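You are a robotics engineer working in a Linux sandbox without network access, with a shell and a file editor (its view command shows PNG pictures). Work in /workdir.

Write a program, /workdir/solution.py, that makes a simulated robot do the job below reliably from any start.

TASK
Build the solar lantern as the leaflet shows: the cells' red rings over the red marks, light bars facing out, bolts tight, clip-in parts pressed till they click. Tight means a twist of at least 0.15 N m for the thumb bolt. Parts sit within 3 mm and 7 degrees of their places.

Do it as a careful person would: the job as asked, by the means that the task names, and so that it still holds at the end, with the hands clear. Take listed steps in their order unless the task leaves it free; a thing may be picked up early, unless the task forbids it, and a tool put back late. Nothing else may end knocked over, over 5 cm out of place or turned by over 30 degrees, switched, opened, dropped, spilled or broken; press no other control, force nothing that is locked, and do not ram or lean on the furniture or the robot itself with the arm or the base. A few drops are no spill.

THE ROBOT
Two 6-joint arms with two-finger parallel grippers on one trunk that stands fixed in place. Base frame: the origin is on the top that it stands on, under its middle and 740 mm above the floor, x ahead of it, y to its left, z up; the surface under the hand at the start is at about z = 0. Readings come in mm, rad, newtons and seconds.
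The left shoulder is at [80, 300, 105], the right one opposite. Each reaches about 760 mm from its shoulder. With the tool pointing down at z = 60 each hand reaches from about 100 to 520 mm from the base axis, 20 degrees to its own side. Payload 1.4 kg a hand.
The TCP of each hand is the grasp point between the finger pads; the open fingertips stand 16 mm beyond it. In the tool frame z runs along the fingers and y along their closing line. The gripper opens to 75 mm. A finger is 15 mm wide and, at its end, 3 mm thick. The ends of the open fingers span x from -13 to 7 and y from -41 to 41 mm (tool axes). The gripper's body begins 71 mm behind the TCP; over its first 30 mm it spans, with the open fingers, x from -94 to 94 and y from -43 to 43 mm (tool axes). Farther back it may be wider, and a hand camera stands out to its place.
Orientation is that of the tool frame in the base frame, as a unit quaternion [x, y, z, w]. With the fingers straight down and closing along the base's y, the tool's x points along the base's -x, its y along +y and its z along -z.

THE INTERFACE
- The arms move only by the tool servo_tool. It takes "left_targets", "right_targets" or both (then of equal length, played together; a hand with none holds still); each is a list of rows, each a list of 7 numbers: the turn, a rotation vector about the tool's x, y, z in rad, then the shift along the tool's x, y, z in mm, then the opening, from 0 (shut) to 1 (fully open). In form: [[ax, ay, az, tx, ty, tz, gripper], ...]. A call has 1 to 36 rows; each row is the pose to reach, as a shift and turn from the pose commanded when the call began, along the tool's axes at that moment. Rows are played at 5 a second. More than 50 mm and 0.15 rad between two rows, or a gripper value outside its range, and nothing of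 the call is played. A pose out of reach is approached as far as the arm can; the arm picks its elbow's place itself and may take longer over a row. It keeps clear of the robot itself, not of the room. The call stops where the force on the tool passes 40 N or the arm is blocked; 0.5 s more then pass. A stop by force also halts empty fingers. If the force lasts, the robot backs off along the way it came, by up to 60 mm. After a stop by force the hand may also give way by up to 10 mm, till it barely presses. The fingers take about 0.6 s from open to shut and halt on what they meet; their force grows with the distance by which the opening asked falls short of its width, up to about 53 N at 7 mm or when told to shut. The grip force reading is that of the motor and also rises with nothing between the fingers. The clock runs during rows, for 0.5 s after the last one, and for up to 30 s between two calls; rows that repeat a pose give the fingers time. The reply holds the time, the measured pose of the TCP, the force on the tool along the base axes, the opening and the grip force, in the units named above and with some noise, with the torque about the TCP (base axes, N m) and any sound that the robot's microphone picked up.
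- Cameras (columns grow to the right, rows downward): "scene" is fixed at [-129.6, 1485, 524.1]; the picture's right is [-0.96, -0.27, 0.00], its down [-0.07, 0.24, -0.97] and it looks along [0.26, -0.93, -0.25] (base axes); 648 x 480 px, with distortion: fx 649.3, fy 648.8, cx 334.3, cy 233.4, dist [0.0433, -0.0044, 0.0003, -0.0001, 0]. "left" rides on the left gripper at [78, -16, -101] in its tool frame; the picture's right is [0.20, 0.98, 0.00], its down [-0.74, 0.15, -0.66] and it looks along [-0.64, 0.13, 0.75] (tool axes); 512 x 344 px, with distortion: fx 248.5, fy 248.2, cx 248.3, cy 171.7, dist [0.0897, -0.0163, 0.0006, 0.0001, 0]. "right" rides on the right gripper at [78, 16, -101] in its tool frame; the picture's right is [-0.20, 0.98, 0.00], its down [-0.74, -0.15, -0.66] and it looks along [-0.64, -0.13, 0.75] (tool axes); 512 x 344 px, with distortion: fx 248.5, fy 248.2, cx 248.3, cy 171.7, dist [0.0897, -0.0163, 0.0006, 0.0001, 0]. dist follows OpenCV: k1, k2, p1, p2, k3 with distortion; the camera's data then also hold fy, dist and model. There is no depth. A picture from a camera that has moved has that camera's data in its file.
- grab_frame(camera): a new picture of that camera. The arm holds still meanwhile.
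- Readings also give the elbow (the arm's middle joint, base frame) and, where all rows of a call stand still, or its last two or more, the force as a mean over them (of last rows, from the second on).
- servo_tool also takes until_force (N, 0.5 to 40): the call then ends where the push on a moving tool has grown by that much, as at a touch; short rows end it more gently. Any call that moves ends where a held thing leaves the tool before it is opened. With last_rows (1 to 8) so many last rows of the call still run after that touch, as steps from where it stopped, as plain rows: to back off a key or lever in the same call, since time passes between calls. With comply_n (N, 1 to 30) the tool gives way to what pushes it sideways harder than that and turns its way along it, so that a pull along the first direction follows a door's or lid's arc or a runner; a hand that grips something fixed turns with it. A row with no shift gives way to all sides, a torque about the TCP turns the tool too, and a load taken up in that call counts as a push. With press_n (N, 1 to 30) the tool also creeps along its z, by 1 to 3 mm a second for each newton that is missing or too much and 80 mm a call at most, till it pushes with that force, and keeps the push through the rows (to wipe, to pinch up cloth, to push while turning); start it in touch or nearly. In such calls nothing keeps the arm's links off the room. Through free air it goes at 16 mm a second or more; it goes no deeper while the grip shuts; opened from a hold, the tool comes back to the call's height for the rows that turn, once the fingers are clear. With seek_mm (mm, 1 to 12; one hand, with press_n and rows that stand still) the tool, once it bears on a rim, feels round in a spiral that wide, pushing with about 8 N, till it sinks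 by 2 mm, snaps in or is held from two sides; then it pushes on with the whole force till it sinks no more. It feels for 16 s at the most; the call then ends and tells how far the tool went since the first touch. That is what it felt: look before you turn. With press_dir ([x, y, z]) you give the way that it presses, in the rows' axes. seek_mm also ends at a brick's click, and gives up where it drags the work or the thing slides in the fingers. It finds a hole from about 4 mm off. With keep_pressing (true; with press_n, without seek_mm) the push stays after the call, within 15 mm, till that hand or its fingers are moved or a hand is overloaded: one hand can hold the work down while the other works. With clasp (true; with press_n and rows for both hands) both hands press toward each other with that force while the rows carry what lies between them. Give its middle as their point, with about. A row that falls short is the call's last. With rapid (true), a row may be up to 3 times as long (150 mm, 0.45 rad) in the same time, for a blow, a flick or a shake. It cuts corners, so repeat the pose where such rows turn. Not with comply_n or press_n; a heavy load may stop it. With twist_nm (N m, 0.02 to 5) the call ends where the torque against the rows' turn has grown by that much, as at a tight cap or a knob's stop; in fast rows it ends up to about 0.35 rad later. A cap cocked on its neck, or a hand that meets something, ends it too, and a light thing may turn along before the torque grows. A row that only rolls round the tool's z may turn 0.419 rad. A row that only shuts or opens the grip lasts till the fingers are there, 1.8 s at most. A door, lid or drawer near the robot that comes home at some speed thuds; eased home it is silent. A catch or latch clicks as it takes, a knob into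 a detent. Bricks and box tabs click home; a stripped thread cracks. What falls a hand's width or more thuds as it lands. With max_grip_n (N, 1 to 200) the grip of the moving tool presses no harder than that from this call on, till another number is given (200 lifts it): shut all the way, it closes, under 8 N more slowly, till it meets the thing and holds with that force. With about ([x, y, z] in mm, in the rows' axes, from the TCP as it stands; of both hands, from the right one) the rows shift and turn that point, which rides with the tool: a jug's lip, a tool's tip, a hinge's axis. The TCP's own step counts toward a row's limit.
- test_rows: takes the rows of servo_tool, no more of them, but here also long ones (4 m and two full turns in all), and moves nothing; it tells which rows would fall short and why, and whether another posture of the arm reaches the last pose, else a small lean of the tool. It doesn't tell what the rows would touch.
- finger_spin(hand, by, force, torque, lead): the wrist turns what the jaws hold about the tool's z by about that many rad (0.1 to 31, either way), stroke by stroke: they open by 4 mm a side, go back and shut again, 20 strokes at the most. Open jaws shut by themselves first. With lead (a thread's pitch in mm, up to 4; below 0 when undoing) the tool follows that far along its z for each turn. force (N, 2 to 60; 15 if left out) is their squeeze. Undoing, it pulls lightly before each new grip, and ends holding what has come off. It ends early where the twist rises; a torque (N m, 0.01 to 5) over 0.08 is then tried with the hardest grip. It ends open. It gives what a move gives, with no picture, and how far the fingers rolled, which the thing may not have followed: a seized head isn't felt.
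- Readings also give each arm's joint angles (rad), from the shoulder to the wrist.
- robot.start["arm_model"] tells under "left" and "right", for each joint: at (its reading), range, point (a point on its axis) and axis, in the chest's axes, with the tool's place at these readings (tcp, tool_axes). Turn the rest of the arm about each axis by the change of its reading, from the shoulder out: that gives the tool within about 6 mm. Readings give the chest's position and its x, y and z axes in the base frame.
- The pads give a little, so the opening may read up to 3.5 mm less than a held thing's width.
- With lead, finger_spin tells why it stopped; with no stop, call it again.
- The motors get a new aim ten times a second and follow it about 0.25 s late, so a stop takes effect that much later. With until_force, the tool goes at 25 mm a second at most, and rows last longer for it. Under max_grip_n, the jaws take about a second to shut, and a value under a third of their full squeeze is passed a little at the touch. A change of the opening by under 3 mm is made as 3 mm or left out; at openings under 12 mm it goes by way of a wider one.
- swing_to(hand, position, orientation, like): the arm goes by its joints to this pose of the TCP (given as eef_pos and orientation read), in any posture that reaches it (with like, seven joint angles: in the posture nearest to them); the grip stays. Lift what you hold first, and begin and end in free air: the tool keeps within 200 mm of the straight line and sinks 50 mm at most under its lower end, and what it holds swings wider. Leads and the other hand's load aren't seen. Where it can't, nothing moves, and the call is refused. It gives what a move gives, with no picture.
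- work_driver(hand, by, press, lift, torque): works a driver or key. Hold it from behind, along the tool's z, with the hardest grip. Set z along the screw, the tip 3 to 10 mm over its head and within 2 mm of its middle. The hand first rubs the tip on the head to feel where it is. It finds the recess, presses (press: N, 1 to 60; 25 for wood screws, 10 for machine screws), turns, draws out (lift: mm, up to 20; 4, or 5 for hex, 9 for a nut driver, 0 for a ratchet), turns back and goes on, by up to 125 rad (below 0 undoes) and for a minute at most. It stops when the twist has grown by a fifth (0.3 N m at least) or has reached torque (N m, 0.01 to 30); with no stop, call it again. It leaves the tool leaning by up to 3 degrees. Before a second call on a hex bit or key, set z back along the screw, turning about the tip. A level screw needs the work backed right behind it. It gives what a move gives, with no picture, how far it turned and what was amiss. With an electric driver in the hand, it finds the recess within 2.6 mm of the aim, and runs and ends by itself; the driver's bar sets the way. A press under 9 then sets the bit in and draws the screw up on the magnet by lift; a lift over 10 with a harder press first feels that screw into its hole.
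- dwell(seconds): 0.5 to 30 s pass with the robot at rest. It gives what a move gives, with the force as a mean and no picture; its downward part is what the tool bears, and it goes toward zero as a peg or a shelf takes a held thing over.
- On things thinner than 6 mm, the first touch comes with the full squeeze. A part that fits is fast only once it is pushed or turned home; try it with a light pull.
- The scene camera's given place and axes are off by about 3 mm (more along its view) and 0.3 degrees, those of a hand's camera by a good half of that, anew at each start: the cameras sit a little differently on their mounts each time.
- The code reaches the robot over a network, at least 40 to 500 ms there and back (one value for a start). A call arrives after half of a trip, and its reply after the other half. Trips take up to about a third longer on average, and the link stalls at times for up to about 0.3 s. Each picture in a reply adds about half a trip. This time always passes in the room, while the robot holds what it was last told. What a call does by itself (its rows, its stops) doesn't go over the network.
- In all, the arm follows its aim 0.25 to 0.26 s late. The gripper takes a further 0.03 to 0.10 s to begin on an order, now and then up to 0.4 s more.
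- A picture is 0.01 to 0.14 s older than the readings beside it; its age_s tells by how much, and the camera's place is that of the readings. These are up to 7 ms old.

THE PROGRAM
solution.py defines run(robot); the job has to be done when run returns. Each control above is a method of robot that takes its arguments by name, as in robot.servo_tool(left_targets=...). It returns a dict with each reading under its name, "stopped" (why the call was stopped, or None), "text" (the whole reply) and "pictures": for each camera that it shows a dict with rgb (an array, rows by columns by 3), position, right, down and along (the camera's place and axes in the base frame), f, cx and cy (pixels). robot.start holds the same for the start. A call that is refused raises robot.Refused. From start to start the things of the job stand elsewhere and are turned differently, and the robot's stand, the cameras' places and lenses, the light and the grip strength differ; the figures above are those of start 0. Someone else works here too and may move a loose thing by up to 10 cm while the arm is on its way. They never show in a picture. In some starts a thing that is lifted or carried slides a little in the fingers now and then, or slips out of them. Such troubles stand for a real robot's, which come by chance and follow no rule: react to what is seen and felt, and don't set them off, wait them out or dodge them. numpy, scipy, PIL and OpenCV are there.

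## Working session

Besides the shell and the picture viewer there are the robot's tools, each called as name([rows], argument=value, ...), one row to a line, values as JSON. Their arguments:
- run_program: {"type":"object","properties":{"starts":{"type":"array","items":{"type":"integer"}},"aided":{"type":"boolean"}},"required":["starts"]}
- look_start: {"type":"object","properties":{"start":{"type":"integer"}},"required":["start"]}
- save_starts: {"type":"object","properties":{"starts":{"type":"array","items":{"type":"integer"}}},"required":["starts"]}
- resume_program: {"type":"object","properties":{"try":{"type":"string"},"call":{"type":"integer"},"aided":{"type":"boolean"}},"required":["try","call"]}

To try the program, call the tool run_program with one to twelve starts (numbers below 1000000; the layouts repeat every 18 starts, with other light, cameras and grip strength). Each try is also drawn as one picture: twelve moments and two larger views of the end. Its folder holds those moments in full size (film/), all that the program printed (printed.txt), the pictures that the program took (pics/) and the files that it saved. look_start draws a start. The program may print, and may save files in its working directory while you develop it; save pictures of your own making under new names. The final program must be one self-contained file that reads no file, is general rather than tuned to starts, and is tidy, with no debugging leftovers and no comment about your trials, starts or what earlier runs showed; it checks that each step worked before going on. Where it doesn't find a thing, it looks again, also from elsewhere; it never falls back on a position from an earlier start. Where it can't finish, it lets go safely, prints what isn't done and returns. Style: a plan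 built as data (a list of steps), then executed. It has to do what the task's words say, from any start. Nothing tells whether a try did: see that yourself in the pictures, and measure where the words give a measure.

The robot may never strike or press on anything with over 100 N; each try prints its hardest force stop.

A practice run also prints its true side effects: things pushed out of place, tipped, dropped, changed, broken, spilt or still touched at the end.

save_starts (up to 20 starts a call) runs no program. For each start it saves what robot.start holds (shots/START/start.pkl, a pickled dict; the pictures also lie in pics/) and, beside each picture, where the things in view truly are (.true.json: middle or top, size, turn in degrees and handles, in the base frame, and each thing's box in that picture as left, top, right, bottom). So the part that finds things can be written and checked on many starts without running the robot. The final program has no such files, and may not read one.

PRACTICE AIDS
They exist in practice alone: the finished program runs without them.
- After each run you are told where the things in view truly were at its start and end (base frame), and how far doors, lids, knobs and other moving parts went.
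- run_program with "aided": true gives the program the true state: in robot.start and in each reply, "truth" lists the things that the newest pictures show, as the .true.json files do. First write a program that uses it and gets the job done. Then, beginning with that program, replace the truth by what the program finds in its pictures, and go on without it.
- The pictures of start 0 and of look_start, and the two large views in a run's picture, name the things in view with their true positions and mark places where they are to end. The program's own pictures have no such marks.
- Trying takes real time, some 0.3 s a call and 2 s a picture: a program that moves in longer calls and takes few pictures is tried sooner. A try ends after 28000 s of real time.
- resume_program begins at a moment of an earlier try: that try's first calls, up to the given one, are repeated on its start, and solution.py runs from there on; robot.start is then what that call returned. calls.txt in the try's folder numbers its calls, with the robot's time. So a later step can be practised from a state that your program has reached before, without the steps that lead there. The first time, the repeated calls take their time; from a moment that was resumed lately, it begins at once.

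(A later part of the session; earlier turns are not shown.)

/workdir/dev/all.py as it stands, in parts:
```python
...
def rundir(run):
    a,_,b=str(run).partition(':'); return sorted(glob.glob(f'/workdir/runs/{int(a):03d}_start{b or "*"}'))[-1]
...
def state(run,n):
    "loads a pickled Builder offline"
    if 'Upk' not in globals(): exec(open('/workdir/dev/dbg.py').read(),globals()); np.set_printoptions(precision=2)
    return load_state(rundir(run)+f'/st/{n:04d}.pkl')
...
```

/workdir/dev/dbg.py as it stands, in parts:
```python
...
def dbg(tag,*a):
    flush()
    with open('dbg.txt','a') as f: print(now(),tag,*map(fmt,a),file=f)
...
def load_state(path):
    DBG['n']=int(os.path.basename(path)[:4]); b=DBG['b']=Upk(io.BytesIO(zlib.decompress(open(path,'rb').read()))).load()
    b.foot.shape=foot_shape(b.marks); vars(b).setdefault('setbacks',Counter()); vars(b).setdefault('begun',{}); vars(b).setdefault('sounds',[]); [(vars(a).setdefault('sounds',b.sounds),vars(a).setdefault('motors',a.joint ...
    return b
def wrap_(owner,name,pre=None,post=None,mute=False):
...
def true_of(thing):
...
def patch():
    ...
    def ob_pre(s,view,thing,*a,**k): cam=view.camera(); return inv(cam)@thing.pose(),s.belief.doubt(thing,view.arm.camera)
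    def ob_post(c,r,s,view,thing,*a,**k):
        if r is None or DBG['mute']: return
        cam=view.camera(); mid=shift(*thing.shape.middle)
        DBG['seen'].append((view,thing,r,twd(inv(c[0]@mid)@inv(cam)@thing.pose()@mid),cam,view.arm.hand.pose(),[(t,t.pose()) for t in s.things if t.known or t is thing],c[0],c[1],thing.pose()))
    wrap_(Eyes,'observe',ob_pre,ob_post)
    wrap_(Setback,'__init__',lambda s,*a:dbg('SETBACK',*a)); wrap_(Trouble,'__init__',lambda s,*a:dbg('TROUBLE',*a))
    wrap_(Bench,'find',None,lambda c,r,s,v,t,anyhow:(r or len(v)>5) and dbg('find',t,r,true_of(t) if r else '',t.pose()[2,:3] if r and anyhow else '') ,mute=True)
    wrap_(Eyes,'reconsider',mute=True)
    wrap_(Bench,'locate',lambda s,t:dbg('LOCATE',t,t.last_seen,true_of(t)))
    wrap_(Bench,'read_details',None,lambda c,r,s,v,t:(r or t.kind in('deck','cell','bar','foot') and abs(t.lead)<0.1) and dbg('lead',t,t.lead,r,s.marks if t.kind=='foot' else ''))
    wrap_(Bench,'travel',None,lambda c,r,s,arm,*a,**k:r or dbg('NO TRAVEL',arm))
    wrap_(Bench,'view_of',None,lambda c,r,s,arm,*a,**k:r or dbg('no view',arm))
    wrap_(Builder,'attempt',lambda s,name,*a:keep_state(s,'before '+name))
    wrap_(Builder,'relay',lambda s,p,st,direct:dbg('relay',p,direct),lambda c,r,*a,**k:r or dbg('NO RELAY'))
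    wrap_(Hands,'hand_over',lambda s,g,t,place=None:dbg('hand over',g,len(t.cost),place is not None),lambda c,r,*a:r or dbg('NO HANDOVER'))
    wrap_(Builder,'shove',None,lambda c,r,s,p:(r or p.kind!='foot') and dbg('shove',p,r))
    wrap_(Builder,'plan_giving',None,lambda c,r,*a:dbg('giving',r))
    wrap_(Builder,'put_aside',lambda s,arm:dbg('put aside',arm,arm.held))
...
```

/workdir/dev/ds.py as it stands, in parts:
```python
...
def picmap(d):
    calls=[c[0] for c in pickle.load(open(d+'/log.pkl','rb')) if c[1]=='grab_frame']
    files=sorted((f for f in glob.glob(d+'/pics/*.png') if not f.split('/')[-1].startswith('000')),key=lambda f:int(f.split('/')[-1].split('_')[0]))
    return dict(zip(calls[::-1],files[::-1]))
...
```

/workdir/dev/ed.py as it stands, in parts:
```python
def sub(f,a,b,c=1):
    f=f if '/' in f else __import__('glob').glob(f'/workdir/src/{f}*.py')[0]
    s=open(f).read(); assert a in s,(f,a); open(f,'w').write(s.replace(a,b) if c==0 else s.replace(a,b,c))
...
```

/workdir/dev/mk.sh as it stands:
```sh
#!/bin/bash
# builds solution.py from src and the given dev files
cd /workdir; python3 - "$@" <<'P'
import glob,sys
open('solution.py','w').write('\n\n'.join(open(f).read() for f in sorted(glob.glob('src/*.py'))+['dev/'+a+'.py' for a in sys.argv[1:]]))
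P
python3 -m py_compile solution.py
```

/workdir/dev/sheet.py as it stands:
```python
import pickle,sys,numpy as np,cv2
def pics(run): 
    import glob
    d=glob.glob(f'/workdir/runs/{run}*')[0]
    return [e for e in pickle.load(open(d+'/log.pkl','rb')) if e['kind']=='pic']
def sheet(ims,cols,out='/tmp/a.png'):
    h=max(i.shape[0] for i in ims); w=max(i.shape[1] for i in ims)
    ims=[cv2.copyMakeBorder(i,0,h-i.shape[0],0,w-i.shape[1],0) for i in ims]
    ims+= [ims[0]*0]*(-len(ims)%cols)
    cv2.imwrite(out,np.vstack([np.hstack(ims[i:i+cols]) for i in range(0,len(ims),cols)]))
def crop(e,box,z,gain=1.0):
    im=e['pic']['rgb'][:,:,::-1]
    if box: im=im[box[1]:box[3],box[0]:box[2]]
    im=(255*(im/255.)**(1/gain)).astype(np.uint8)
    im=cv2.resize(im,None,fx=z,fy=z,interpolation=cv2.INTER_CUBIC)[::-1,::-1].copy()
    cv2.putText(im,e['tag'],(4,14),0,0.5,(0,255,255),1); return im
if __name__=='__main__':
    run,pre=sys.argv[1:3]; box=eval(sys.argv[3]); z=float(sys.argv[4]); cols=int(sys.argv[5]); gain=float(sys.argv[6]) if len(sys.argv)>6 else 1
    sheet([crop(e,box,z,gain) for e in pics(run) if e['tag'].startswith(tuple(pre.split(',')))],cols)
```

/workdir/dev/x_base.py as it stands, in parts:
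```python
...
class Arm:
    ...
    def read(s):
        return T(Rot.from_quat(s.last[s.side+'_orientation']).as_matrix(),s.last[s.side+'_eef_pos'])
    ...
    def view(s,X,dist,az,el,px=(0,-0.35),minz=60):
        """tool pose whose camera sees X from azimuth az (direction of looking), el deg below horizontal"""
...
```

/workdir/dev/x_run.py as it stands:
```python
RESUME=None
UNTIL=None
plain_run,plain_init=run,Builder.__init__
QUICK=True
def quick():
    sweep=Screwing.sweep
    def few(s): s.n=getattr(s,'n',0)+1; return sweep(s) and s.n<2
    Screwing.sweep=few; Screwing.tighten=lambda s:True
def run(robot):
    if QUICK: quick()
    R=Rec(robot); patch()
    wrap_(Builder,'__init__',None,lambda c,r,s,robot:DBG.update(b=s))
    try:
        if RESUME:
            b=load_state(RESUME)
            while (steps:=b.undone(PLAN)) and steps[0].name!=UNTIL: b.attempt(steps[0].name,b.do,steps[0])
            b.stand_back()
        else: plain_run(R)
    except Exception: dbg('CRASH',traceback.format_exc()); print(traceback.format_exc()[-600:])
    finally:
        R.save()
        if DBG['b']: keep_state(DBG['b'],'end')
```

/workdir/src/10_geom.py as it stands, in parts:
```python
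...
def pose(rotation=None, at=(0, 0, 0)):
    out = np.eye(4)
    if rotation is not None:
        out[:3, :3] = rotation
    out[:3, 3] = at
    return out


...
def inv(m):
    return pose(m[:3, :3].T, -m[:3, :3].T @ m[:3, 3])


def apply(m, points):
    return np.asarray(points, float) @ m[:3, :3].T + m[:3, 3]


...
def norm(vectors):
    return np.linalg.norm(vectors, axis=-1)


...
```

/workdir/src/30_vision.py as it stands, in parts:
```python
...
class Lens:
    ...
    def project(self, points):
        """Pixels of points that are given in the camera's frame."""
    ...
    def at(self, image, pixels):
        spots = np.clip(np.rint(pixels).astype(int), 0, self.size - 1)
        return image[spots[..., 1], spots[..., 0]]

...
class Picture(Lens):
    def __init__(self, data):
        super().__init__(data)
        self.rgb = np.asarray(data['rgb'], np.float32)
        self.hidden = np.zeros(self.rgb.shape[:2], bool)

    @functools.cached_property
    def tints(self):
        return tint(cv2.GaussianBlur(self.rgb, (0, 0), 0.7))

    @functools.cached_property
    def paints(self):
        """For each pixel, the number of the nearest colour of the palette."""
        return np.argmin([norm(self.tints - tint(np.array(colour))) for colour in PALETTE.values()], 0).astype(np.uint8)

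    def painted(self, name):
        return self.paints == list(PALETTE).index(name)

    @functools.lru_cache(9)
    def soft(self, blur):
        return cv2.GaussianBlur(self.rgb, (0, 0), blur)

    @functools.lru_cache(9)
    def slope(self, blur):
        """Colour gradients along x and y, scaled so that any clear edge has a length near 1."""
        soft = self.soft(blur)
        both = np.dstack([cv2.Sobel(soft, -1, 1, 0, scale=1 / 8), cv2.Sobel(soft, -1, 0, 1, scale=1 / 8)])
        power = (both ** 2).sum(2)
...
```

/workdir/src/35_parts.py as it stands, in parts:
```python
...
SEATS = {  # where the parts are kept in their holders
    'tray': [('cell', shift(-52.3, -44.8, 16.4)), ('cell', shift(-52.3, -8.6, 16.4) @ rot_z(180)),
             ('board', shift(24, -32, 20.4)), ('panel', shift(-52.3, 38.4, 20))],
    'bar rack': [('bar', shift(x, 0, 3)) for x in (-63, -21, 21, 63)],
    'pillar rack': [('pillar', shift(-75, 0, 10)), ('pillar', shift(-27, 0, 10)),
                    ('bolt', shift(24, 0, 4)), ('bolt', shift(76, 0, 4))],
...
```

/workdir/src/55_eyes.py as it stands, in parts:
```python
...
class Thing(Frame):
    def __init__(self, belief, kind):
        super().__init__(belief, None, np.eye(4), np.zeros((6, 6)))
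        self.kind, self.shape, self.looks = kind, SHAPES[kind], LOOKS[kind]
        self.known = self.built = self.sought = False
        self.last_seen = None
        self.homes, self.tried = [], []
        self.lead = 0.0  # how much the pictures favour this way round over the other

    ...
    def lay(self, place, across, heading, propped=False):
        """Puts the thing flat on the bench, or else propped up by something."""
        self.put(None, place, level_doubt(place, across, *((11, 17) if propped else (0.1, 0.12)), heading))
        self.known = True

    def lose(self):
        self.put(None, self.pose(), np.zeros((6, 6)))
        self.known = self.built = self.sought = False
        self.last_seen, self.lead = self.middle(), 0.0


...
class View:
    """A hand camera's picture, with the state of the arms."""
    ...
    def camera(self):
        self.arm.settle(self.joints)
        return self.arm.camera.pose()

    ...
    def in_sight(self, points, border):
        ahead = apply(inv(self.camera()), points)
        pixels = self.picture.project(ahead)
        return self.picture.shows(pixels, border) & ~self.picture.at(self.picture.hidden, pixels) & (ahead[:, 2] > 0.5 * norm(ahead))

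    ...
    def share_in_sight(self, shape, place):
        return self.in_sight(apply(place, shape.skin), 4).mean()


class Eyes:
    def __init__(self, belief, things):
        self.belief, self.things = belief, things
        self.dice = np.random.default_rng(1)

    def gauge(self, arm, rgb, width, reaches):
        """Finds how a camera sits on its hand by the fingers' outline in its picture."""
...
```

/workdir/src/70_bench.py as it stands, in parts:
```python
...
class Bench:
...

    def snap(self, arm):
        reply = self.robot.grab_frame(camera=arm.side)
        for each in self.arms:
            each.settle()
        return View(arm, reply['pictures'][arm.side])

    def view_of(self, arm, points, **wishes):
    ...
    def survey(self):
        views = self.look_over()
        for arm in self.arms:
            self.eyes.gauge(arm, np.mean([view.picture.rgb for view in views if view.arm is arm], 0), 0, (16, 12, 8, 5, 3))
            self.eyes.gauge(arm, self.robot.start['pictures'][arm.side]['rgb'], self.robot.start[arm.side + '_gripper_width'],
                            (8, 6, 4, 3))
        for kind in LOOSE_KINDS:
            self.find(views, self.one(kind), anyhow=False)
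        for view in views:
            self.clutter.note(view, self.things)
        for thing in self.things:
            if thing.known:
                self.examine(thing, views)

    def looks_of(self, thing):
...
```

```bash
cd /workdir && python3 - <<'EOF'
exec(open('dev/ed.py').read())
sub('30',"""    @functools.lru_cache(9)
    def soft(""",'''    @functools.cached_property
    def bareness(self):
        """For each pixel, how far it is to anything but the bench."""
        return cv2.distanceTransform((self.painted('table') & ~self.hidden).astype(np.uint8), cv2.DIST_L2, 3)

    @functools.lru_cache(9)
    def soft(''')
sub('55',"self.known = self.built = self.sought = False\n        self.last_seen = None","self.known = self.built = self.sought = self.missed = False\n        self.last_seen = None")
sub('55',"heading))\n        self.known = True\n","heading))\n        self.known, self.missed = True, False\n")
sub('55',"""        return self.in_sight(apply(place, shape.skin), 4).mean()
""",'''        return self.in_sight(apply(place, shape.skin), 4).mean()

    def lacks(self, thing):
        """Whether the picture shows the bare bench where a thing is believed to be."""
        picture, points = self.picture, apply(thing.pose(), thing.shape.skin)
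        ahead = apply(inv(self.camera()), points)
        clear = picture.at(picture.bareness, picture.project(ahead)) * norm(ahead) / picture.focal[0]
        return np.mean(self.in_sight(points, 4) & (norm(ahead) < 450) & (clear > 10)) > 0.2
''')
sub('70',"""    def snap(self, arm):
""",'''    def snap(self, arm):
        """Takes a picture, and notes any loose part that is missing from it: someone may have moved it."""
''')
sub('70',"""        return View(arm, reply['pictures'][arm.side])
""","""        view = View(arm, reply['pictures'][arm.side])
        for thing in self.things:
            if thing.known and not thing.parent and thing.kind not in ('foot', *SEATS):
                thing.missed |= view.lacks(thing)
        return view
""")
sub('85',"""        for thing in self.things:
            if not thing.known and thing.parent is None and not thing.sought:""","""        for thing in self.things:
            if thing.missed and thing.known and not thing.parent:
                self.lose(thing)
            if not thing.known and thing.parent is None and not thing.sought:""")
sub('dev/dbg.py',"vars(b).setdefault('sounds',[]);","vars(b).setdefault('sounds',[]); [vars(t).setdefault('missed',False) for t in b.things];")
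sub('dev/dbg.py',"    wrap_(Eyes,'reconsider',mute=True)\n","    wrap_(Eyes,'reconsider',mute=True)\n    wrap_(View,'lacks',None,lambda c,r,s,t:r and not t.missed and dbg('MISSED',t,true_of(t)))\n")
EOF
cat src/35_parts.py src/80_plan.py src/90_run.py; grep -H "slipped\|not lie in\|not in its place\|not sit right" runs/02[6-9]_*/dbg.txt runs/03*/dbg.txt | sed 's/runs.//; s/.dbg.txt//; s/SETBACK//' | cut -c1-100
```

```text
# ---------------------------------------------------------------- the kit

def plate(paint, height, holes, *fittings):
    """The foot, deck or roof. Its edges are bevelled, so that its outline lies a little inside its size."""
    return Shape(Prism(paint, 139.4, 55.4, 0.55, height - 0.55, 12.1, holes=holes), *fittings, bevel=0.55)


def foot_shape(marks=()):
    """The foot; marks are the x and y of its red marks."""
    pockets = [Prism('black', 67.6, 19.1, 5.7, 20, x=CELL_X, y=y, light=0.75) for y in CELL_YS]
    pockets.append(Prism('black', 23.6, 41.6, 12.2, 20, x=38, light=0.85))
    return plate(
        'black', 15, pockets,
        *[rod('brass', 11, 14.4, 20, x=x, holes=[rod('dark', 6, 10, 25, x=x)]) for x in BOLT_XS],
        *[Prism('steel', 1, 8, 5.7, 15.2, x=CELL_X + end, y=y) for y in CELL_YS for end in (-33.5, 33.5)],
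        *[Prism('red', 13.5, 16.3, 1, 5.9, x=x, y=y) for x, y in marks])


def deck_shape():
    holes = [Prism('grey', 5.8, 13.4, 13.5, 30, x=-38, light=0.4), rod('dark', 7.4, -1, 30, x=38)]
    holes += [rod('green', 5.8, -1, 30, x=x, light=0.25) for x in BOLT_XS]
    return plate(
        'green', 20.4, holes,
        rod('white', 42.3, 19.8, 24.7), Prism('brass', 9.7, 9.7, 24.7, 39),
        *[rod('green', 19, 19.8, 28.1, x=x, holes=[rod('green', 14.6, 10, 40, x=x, light=0.6)]) for x in BOLT_XS])


def core_shape():
    slots = [Prism('alloy', 18.4, 5.6, 0, 38, y=11.9, frame=rot_z(side),
                   holes=[Prism('alloy', 15.1, 3.9, 2, 39, y=11.05, frame=rot_z(side), light=0.8),
                          Prism('alloy', 8.7, 6, 2, 39, y=15, frame=rot_z(side), light=0.8)])
             for side in range(0, 360, 90)]
    return Shape(Prism('alloy', 18.3, 18.3, 0, 38, holes=[Prism('dark', 10.3, 10.3, -1, 39, light=3)]), *slots)


def roof_shape():
    holes = [Prism('green', 67.4, 45.1, 14.4, 20, light=0.85)]
    holes += [rod('green', 7.7, -1, 20, x=x, light=0.25) for x in (-42, 42)]
    holes += [rod('green', 6, -1, 20, x=x, light=0.25) for x in BOLT_XS]
    return plate('green', 16, holes, *[Prism('copper', 6.5, 8.5, 13, 14.5, x=x) for x in (-22, 22)])


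def handle_shape():
    flat = rot_x(90)
    gaps = [Prism('yellow', 71.6, 50.3, -20, 20, 2, y=5.15, frame=flat), Prism('yellow', 120, 30, -30, 0)]
    return Shape(Prism('yellow', 94.4, 59.8, -6.1, 6.1, 8.2, y=9.9, frame=flat, holes=gaps),
                 *[rod('yellow', 7, -7.6, 0, x=x) for x in (-42, 42)])


def tray_shape():
    holes = [Prism('dark', 67.8, 18.7, 7, 20, x=-52.3, y=y, light=3) for y in (-44.6, -8.4)]
    holes += [rod('dark', 7.8, 3, 20, x=x, y=38.5, light=3) for x in (2.3, 86.3)]
    holes.append(Prism('dark', 6, 13.5, 3, 20, x=72.5, y=-31.8, light=3))
    return Shape(Prism('tray', 192.6, 128.5, 0, 12.6, 4, holes=holes),
                 Prism('tray', 14, 14, 12.6, 20.3, x=24, y=-32), Prism('tray', 40, 24, 12.6, 19.9, x=-52.3, y=38.4))


CELL_X, CELL_YS, MARK_OFFSET, BOLT_XS = -10.2, (-11.1, 11.1), 24.6, (-60, 60)
SHAPES = {
    'foot': foot_shape(),
    'cell': Shape(rod('purple', 18.4, -32.5, 32.5, frame=rot_y(90)), rod('red', 18.5, 18.2, 27, frame=rot_y(90))),
    'board': Shape(Prism('blue', 22, 40, 0, 2), Prism('steel', 13, 13, 2, 10, light=1.15), rod('steel', 5.9, 10, 34),
                   *[Prism('black', 7, 7, 2, 3.3, x=-4 * side, y=13 * side) for side in (-1, 1)]),
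    'deck': deck_shape(),
    'stopper': Shape(Prism('red', 11.6, 19.8, 6, 13.8), Prism('red', 5.6, 12.8, 0, 6)),
    'knob': Shape(rod('black', 15.4, 0, 15)),
    'core': core_shape(),
    'bar': Shape(Prism('steel', 12, 3, 0, 52), Prism('amber', 7.2, 0.2, 3, 48.3, y=-1.5)),
    'globe': Shape(rod('glass', 49.2, 0, 74, holes=[rod('glass', 43.4, -1, 75)])),
    'disc': Shape(rod('steel', 49, 9, 17), rod('steel', 38, 0, 9)),
    'pillar': Shape(rod('yellow', 14, 0, 88, holes=[rod('yellow', 6, -1, 90, light=0.3)])),
    'roof': roof_shape(),
    'bolt': Shape(rod('black', 22, 127.8, 140), rod('shank', 5, 0, 127.8)),
    'panel': Shape(Prism('navy', 66, 44, 0, 3.8)),
    'handle': handle_shape(),
    'tray': tray_shape(),
    'bar rack': Shape(Prism('grey', 170.4, 44, 0, 17.6, 3)),
    'pillar rack': Shape(Prism('grey', 192.6, 56, 0, 31.6, 3)),
}

SEATS = {  # where the parts are kept in their holders
    'tray': [('cell', shift(-52.3, -44.8, 16.4)), ('cell', shift(-52.3, -8.6, 16.4) @ rot_z(180)),
             ('board', shift(24, -32, 20.4)), ('panel', shift(-52.3, 38.4, 20))],
    'bar rack': [('bar', shift(x, 0, 3)) for x in (-63, -21, 21, 63)],
    'pillar rack': [('pillar', shift(-75, 0, 10)), ('pillar', shift(-27, 0, 10)),
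                    ('bolt', shift(24, 0, 4)), ('bolt', shift(76, 0, 4))],
}
SPARE_SEATS = {'handle': shift(44.3, 38.5, 12.6), 'stopper': shift(72.5, -31.8, 6.8)}  # in the tray
FACES = {'bar': -EY, 'panel': EZ}  # the telling side of flat parts
UPRIGHT, OVER, ON_SIDE, ON_END = np.eye(4), rot_x(180), rot_x(90), rot_y(90)

# How a kind is found: its telling colour, the place and area (mm2) of that colour, in how many turns about z
# it looks the same (0: it is round), and the ways in which it can lie on the bench, the usual one first.
Looks = namedtuple('Looks', 'paint spot area turns rests')
LOOKS = {
    'deck': Looks('green', (0, 0, 15), 6500, 1, [UPRIGHT, OVER]),
    'foot': Looks('black', (0, 0, 12), 6500, 1, [UPRIGHT]),
    'roof': Looks('green', (0, 0, 12), 7000, 2, [UPRIGHT, OVER]),
    'tray': Looks('purple', (-52.3, -26.7, 18), 900, 1, [UPRIGHT]),
    'pillar rack': Looks('yellow', (-51, 0, 65), 750, 1, [UPRIGHT]),
    'bar rack': Looks('grey', (0, 0, 14), 6000, 1, [UPRIGHT]),
    'handle': Looks('yellow', (0, 0, 26), 2000, 2, [ON_SIDE]),
    'disc': Looks('grey', (0, 0, 16), 1500, 0, [UPRIGHT, OVER]),
    'globe': Looks('glass', (0, 0, 37), 2500, 0, [UPRIGHT, ON_END]),
    'core': Looks('grey', (0, 0, 28), 350, 4, [UPRIGHT, ON_END]),
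    'stopper': Looks('red', (0, 0, 8), 300, 2, [ON_END, OVER, UPRIGHT, ON_SIDE]),
    'knob': Looks('black', (0, 0, 8), 260, 0, [UPRIGHT, ON_END]),
    'cell': Looks('purple', (-7, 0, 0), 900, 1, [UPRIGHT]),
    'board': Looks('blue', (0, 0, 2), 400, 2, [UPRIGHT]),
    'bar': Looks('yellow', (0, 0, 26), 300, 1, [rot_x(-90), ON_SIDE]),
    'pillar': Looks('yellow', (0, 0, 44), 1100, 0, [ON_END, UPRIGHT]),
    'bolt': Looks('black', (0, 0, 134), 330, 0, [rot_y(86.3)]),
    'panel': Looks('navy', (0, 0, 3), 2200, 2, [UPRIGHT]),
}
# ---------------------------------------------------------------- the plan

# seat: the part's pose in the foot's frame. entry, clip: the heights over the seat at which it first meets what takes it
# and at which its clip stops it. drop: how far over the seat it may be let go. press: the push that sends it home, in N.
Step = namedtuple('Step', 'name kind host seat entry clip drop press')
# twist: in N m, with room for the joints' friction.
Tighten = namedtuple('Tighten', 'name host twist')
PLAN = [
    Step('first cell', 'cell', 'foot', shift(CELL_X, CELL_YS[0], 14.7), 9, 5, 3, 16),
    Step('second cell', 'cell', 'foot', shift(CELL_X, CELL_YS[1], 14.7), 9, 5, 3, 16),
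    Step('dimmer board', 'board', 'foot', shift(38, 0, 12.2), 3, 0, 1, 8),
    Step('deck', 'deck', 'foot', shift(0, 0, 15), 31, 0, 0, 8),
    Step('port stopper', 'stopper', 'deck', shift(-38, 0, 29.6), 5.8, 2.3, 0, 22),
    Step('dimmer knob', 'knob', 'deck', shift(38, 0, 36.5), 9.7, 2, 0, 22),
    Step('lamp core', 'core', 'deck', shift(0, 0, 39.7), 14.3, 0, 0, 8),
    *[Step(f'light bar {k + 1}', 'bar', 'lamp core', rot_z(90 * k) @ shift(0, -11.05, 44), 33.7, 0, 22, 0) for k in range(4)],
    Step('globe', 'globe', 'deck', shift(0, 0, 35.4), 60.6, 0, 0, 0),
    Step('mirror disc', 'disc', 'globe', shift(0, 0, 100.4), 9, 0, 4, 0),
    *[Step(f'pillar {k + 1}', 'pillar', 'deck', shift(x, 0, 35.4), 7.7, 0, 0, 0) for k, x in enumerate(BOLT_XS)],
    Step('roof', 'roof', 'deck', shift(0, 0, 117.5), 6, 0, 0, 8),
    *[Step(f'thumb bolt {k + 1}', 'bolt', 'roof', shift(x, 0, 12), 121.5, 0, 0, 0) for k, x in enumerate(BOLT_XS)],
    *[Tighten(f'tightening thumb bolt {k}', f'thumb bolt {k}', 0.3) for k in (1, 2)],
    Step('solar panel', 'panel', 'roof', shift(0, 0, 131.9), 1.6, 1, 5, 22),
    Step('handle', 'handle', 'roof', shift(0, 0, 133.5), 7.6, 2, 3, 22),
]
def run(robot):
    builder = Builder(robot)
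    try:
        builder.build(PLAN)
    except (Trouble, Setback, robot.Refused) as trouble:
        print(f'Stopped: {trouble}')
    builder.stand_back()
    undone = [step.name for step in builder.undone(PLAN)]
    print('Not done: ' + ', '.join(undone) if undone else 'The lantern is built.')
026_start12:310  the bar does not lie in the fingers as planned
026_start13:250  the stopper does not lie in the fingers as planned
026_start13:255  the stopper does not lie in the fingers as planned
026_start14:765  the panel does not sit right
026_start2:154  the deck does not lie in the fingers as planned
026_start2:236  the deck does not lie in the fingers as planned
027_start22:44  the cell slipped out of the fingers
027_start23:216  the stopper does not lie in the fingers as planned
027_start23:221  the stopper does not lie in the fingers as planned
027_start23:334  the bar does not lie in the fingers as planned
027_start23:348  the bar does not lie in the fingers as planned
027_start23:386  the bar does not lie in the fingers as planned
027_start26:436  the globe does not lie in the fingers as planned
027_start26:554  the roof does not lie in the fingers as planned
027_start26:624  the bolt does not lie in the fingers as planned
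027_start26:1002  the panel does not sit right
027_start27:406  the bar does not lie in the fingers as planned
027_start27:414  the bar does not lie in the fingers as planned
027_start27:458  the bar does not lie in the fingers as planned
027_start27:463  the bar does not lie in the fingers as planned
027_start27:504  the bar does not lie in the fingers as planned
027_start27:563  the bar does not lie in the fingers as planned
027_start27:607  the bar is not in its place
028_start19:173  the deck does not lie in the fingers as planned
028_start19:199  the deck does not lie in the fingers as planned
028_start19:257  the stopper does not lie in the fingers as planned
029_start23:415  the bar is not in its place
029_start23:433  the bar is not in its place
029_start28:211  the stopper does not lie in the fingers as planned
029_start30:217  the stopper does not lie in the fingers as planned
029_start33:596  the roof does not lie in the fingers as planned
030_start36:156  the deck does not lie in the fingers as planned
030_start37:148  the deck does not lie in the fingers as planned
030_start39:158  the deck does not lie in the fingers as planned
030_start40:840  the handle does not lie in the fingers as planned
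030_start47:141  the deck slipped out of the fingers
030_start50:567  the roof slipped out of the fingers
030_start53:453  the globe does not lie in the fingers as planned
035_start38:770  the panel does not sit right
035_start38:787  the panel does not sit right
035_start38:802  the panel does not lie in the fingers as planned
035_start41:158  the deck does not lie in the fingers as planned
035_start44:191  the deck does not lie in the fingers as planned
035_start45:254  the stopper does not lie in the fingers as planned
035_start45:280  the stopper does not lie in the fingers as planned
035_start45:366  the stopper does not lie in the fingers as planned
035_start45:374  the stopper does not lie in the fingers as planned
035_start45:398  the stopper does not lie in the fingers as planned
035_start46:647  the bolt does not lie in the fingers as planned
035_start46:656  the bolt does not lie in the fingers as planned
035_start49:789  the panel does not sit right
036_start63:562  the roof slipped out of the fingers
```

```bash
cd /workdir && sed -i 's/^QUICK=True/QUICK=False/' dev/x_run.py && dev/mk.sh dbg x_run && python3 - <<'EOF'
exec(open('/workdir/dev/all.py').read())
# exercise the watch on a saved state with a real picture
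exec(open('/workdir/dev/ds.py').read())
b=state('36:52',317)
for t in b.things: t.missed=False
pm=picmap(rundir('36:52')); n=316; arm=b.arms[1]
data=dict(rgb=cv2.imread(pm[n])[...,::-1],f=arm.lens.focal[0],fy=arm.lens.focal[1],cx=arm.lens.centre[0],cy=arm.lens.centre[1],dist=arm.lens.dist)
class Rb:
    def grab_frame(s,camera): return {'pictures':{camera:data}}
b.robot=Rb(); b.snap(arm); print([(t.kind,t.missed) for t in b.things if t.known and not t.parent])
EOF
```

```text
[('foot', False), ('roof', np.False_), ('tray', False), ('pillar rack', False), ('bar rack', False), ('handle', np.False_), ('disc', np.False_), ('globe', np.True_)]
```

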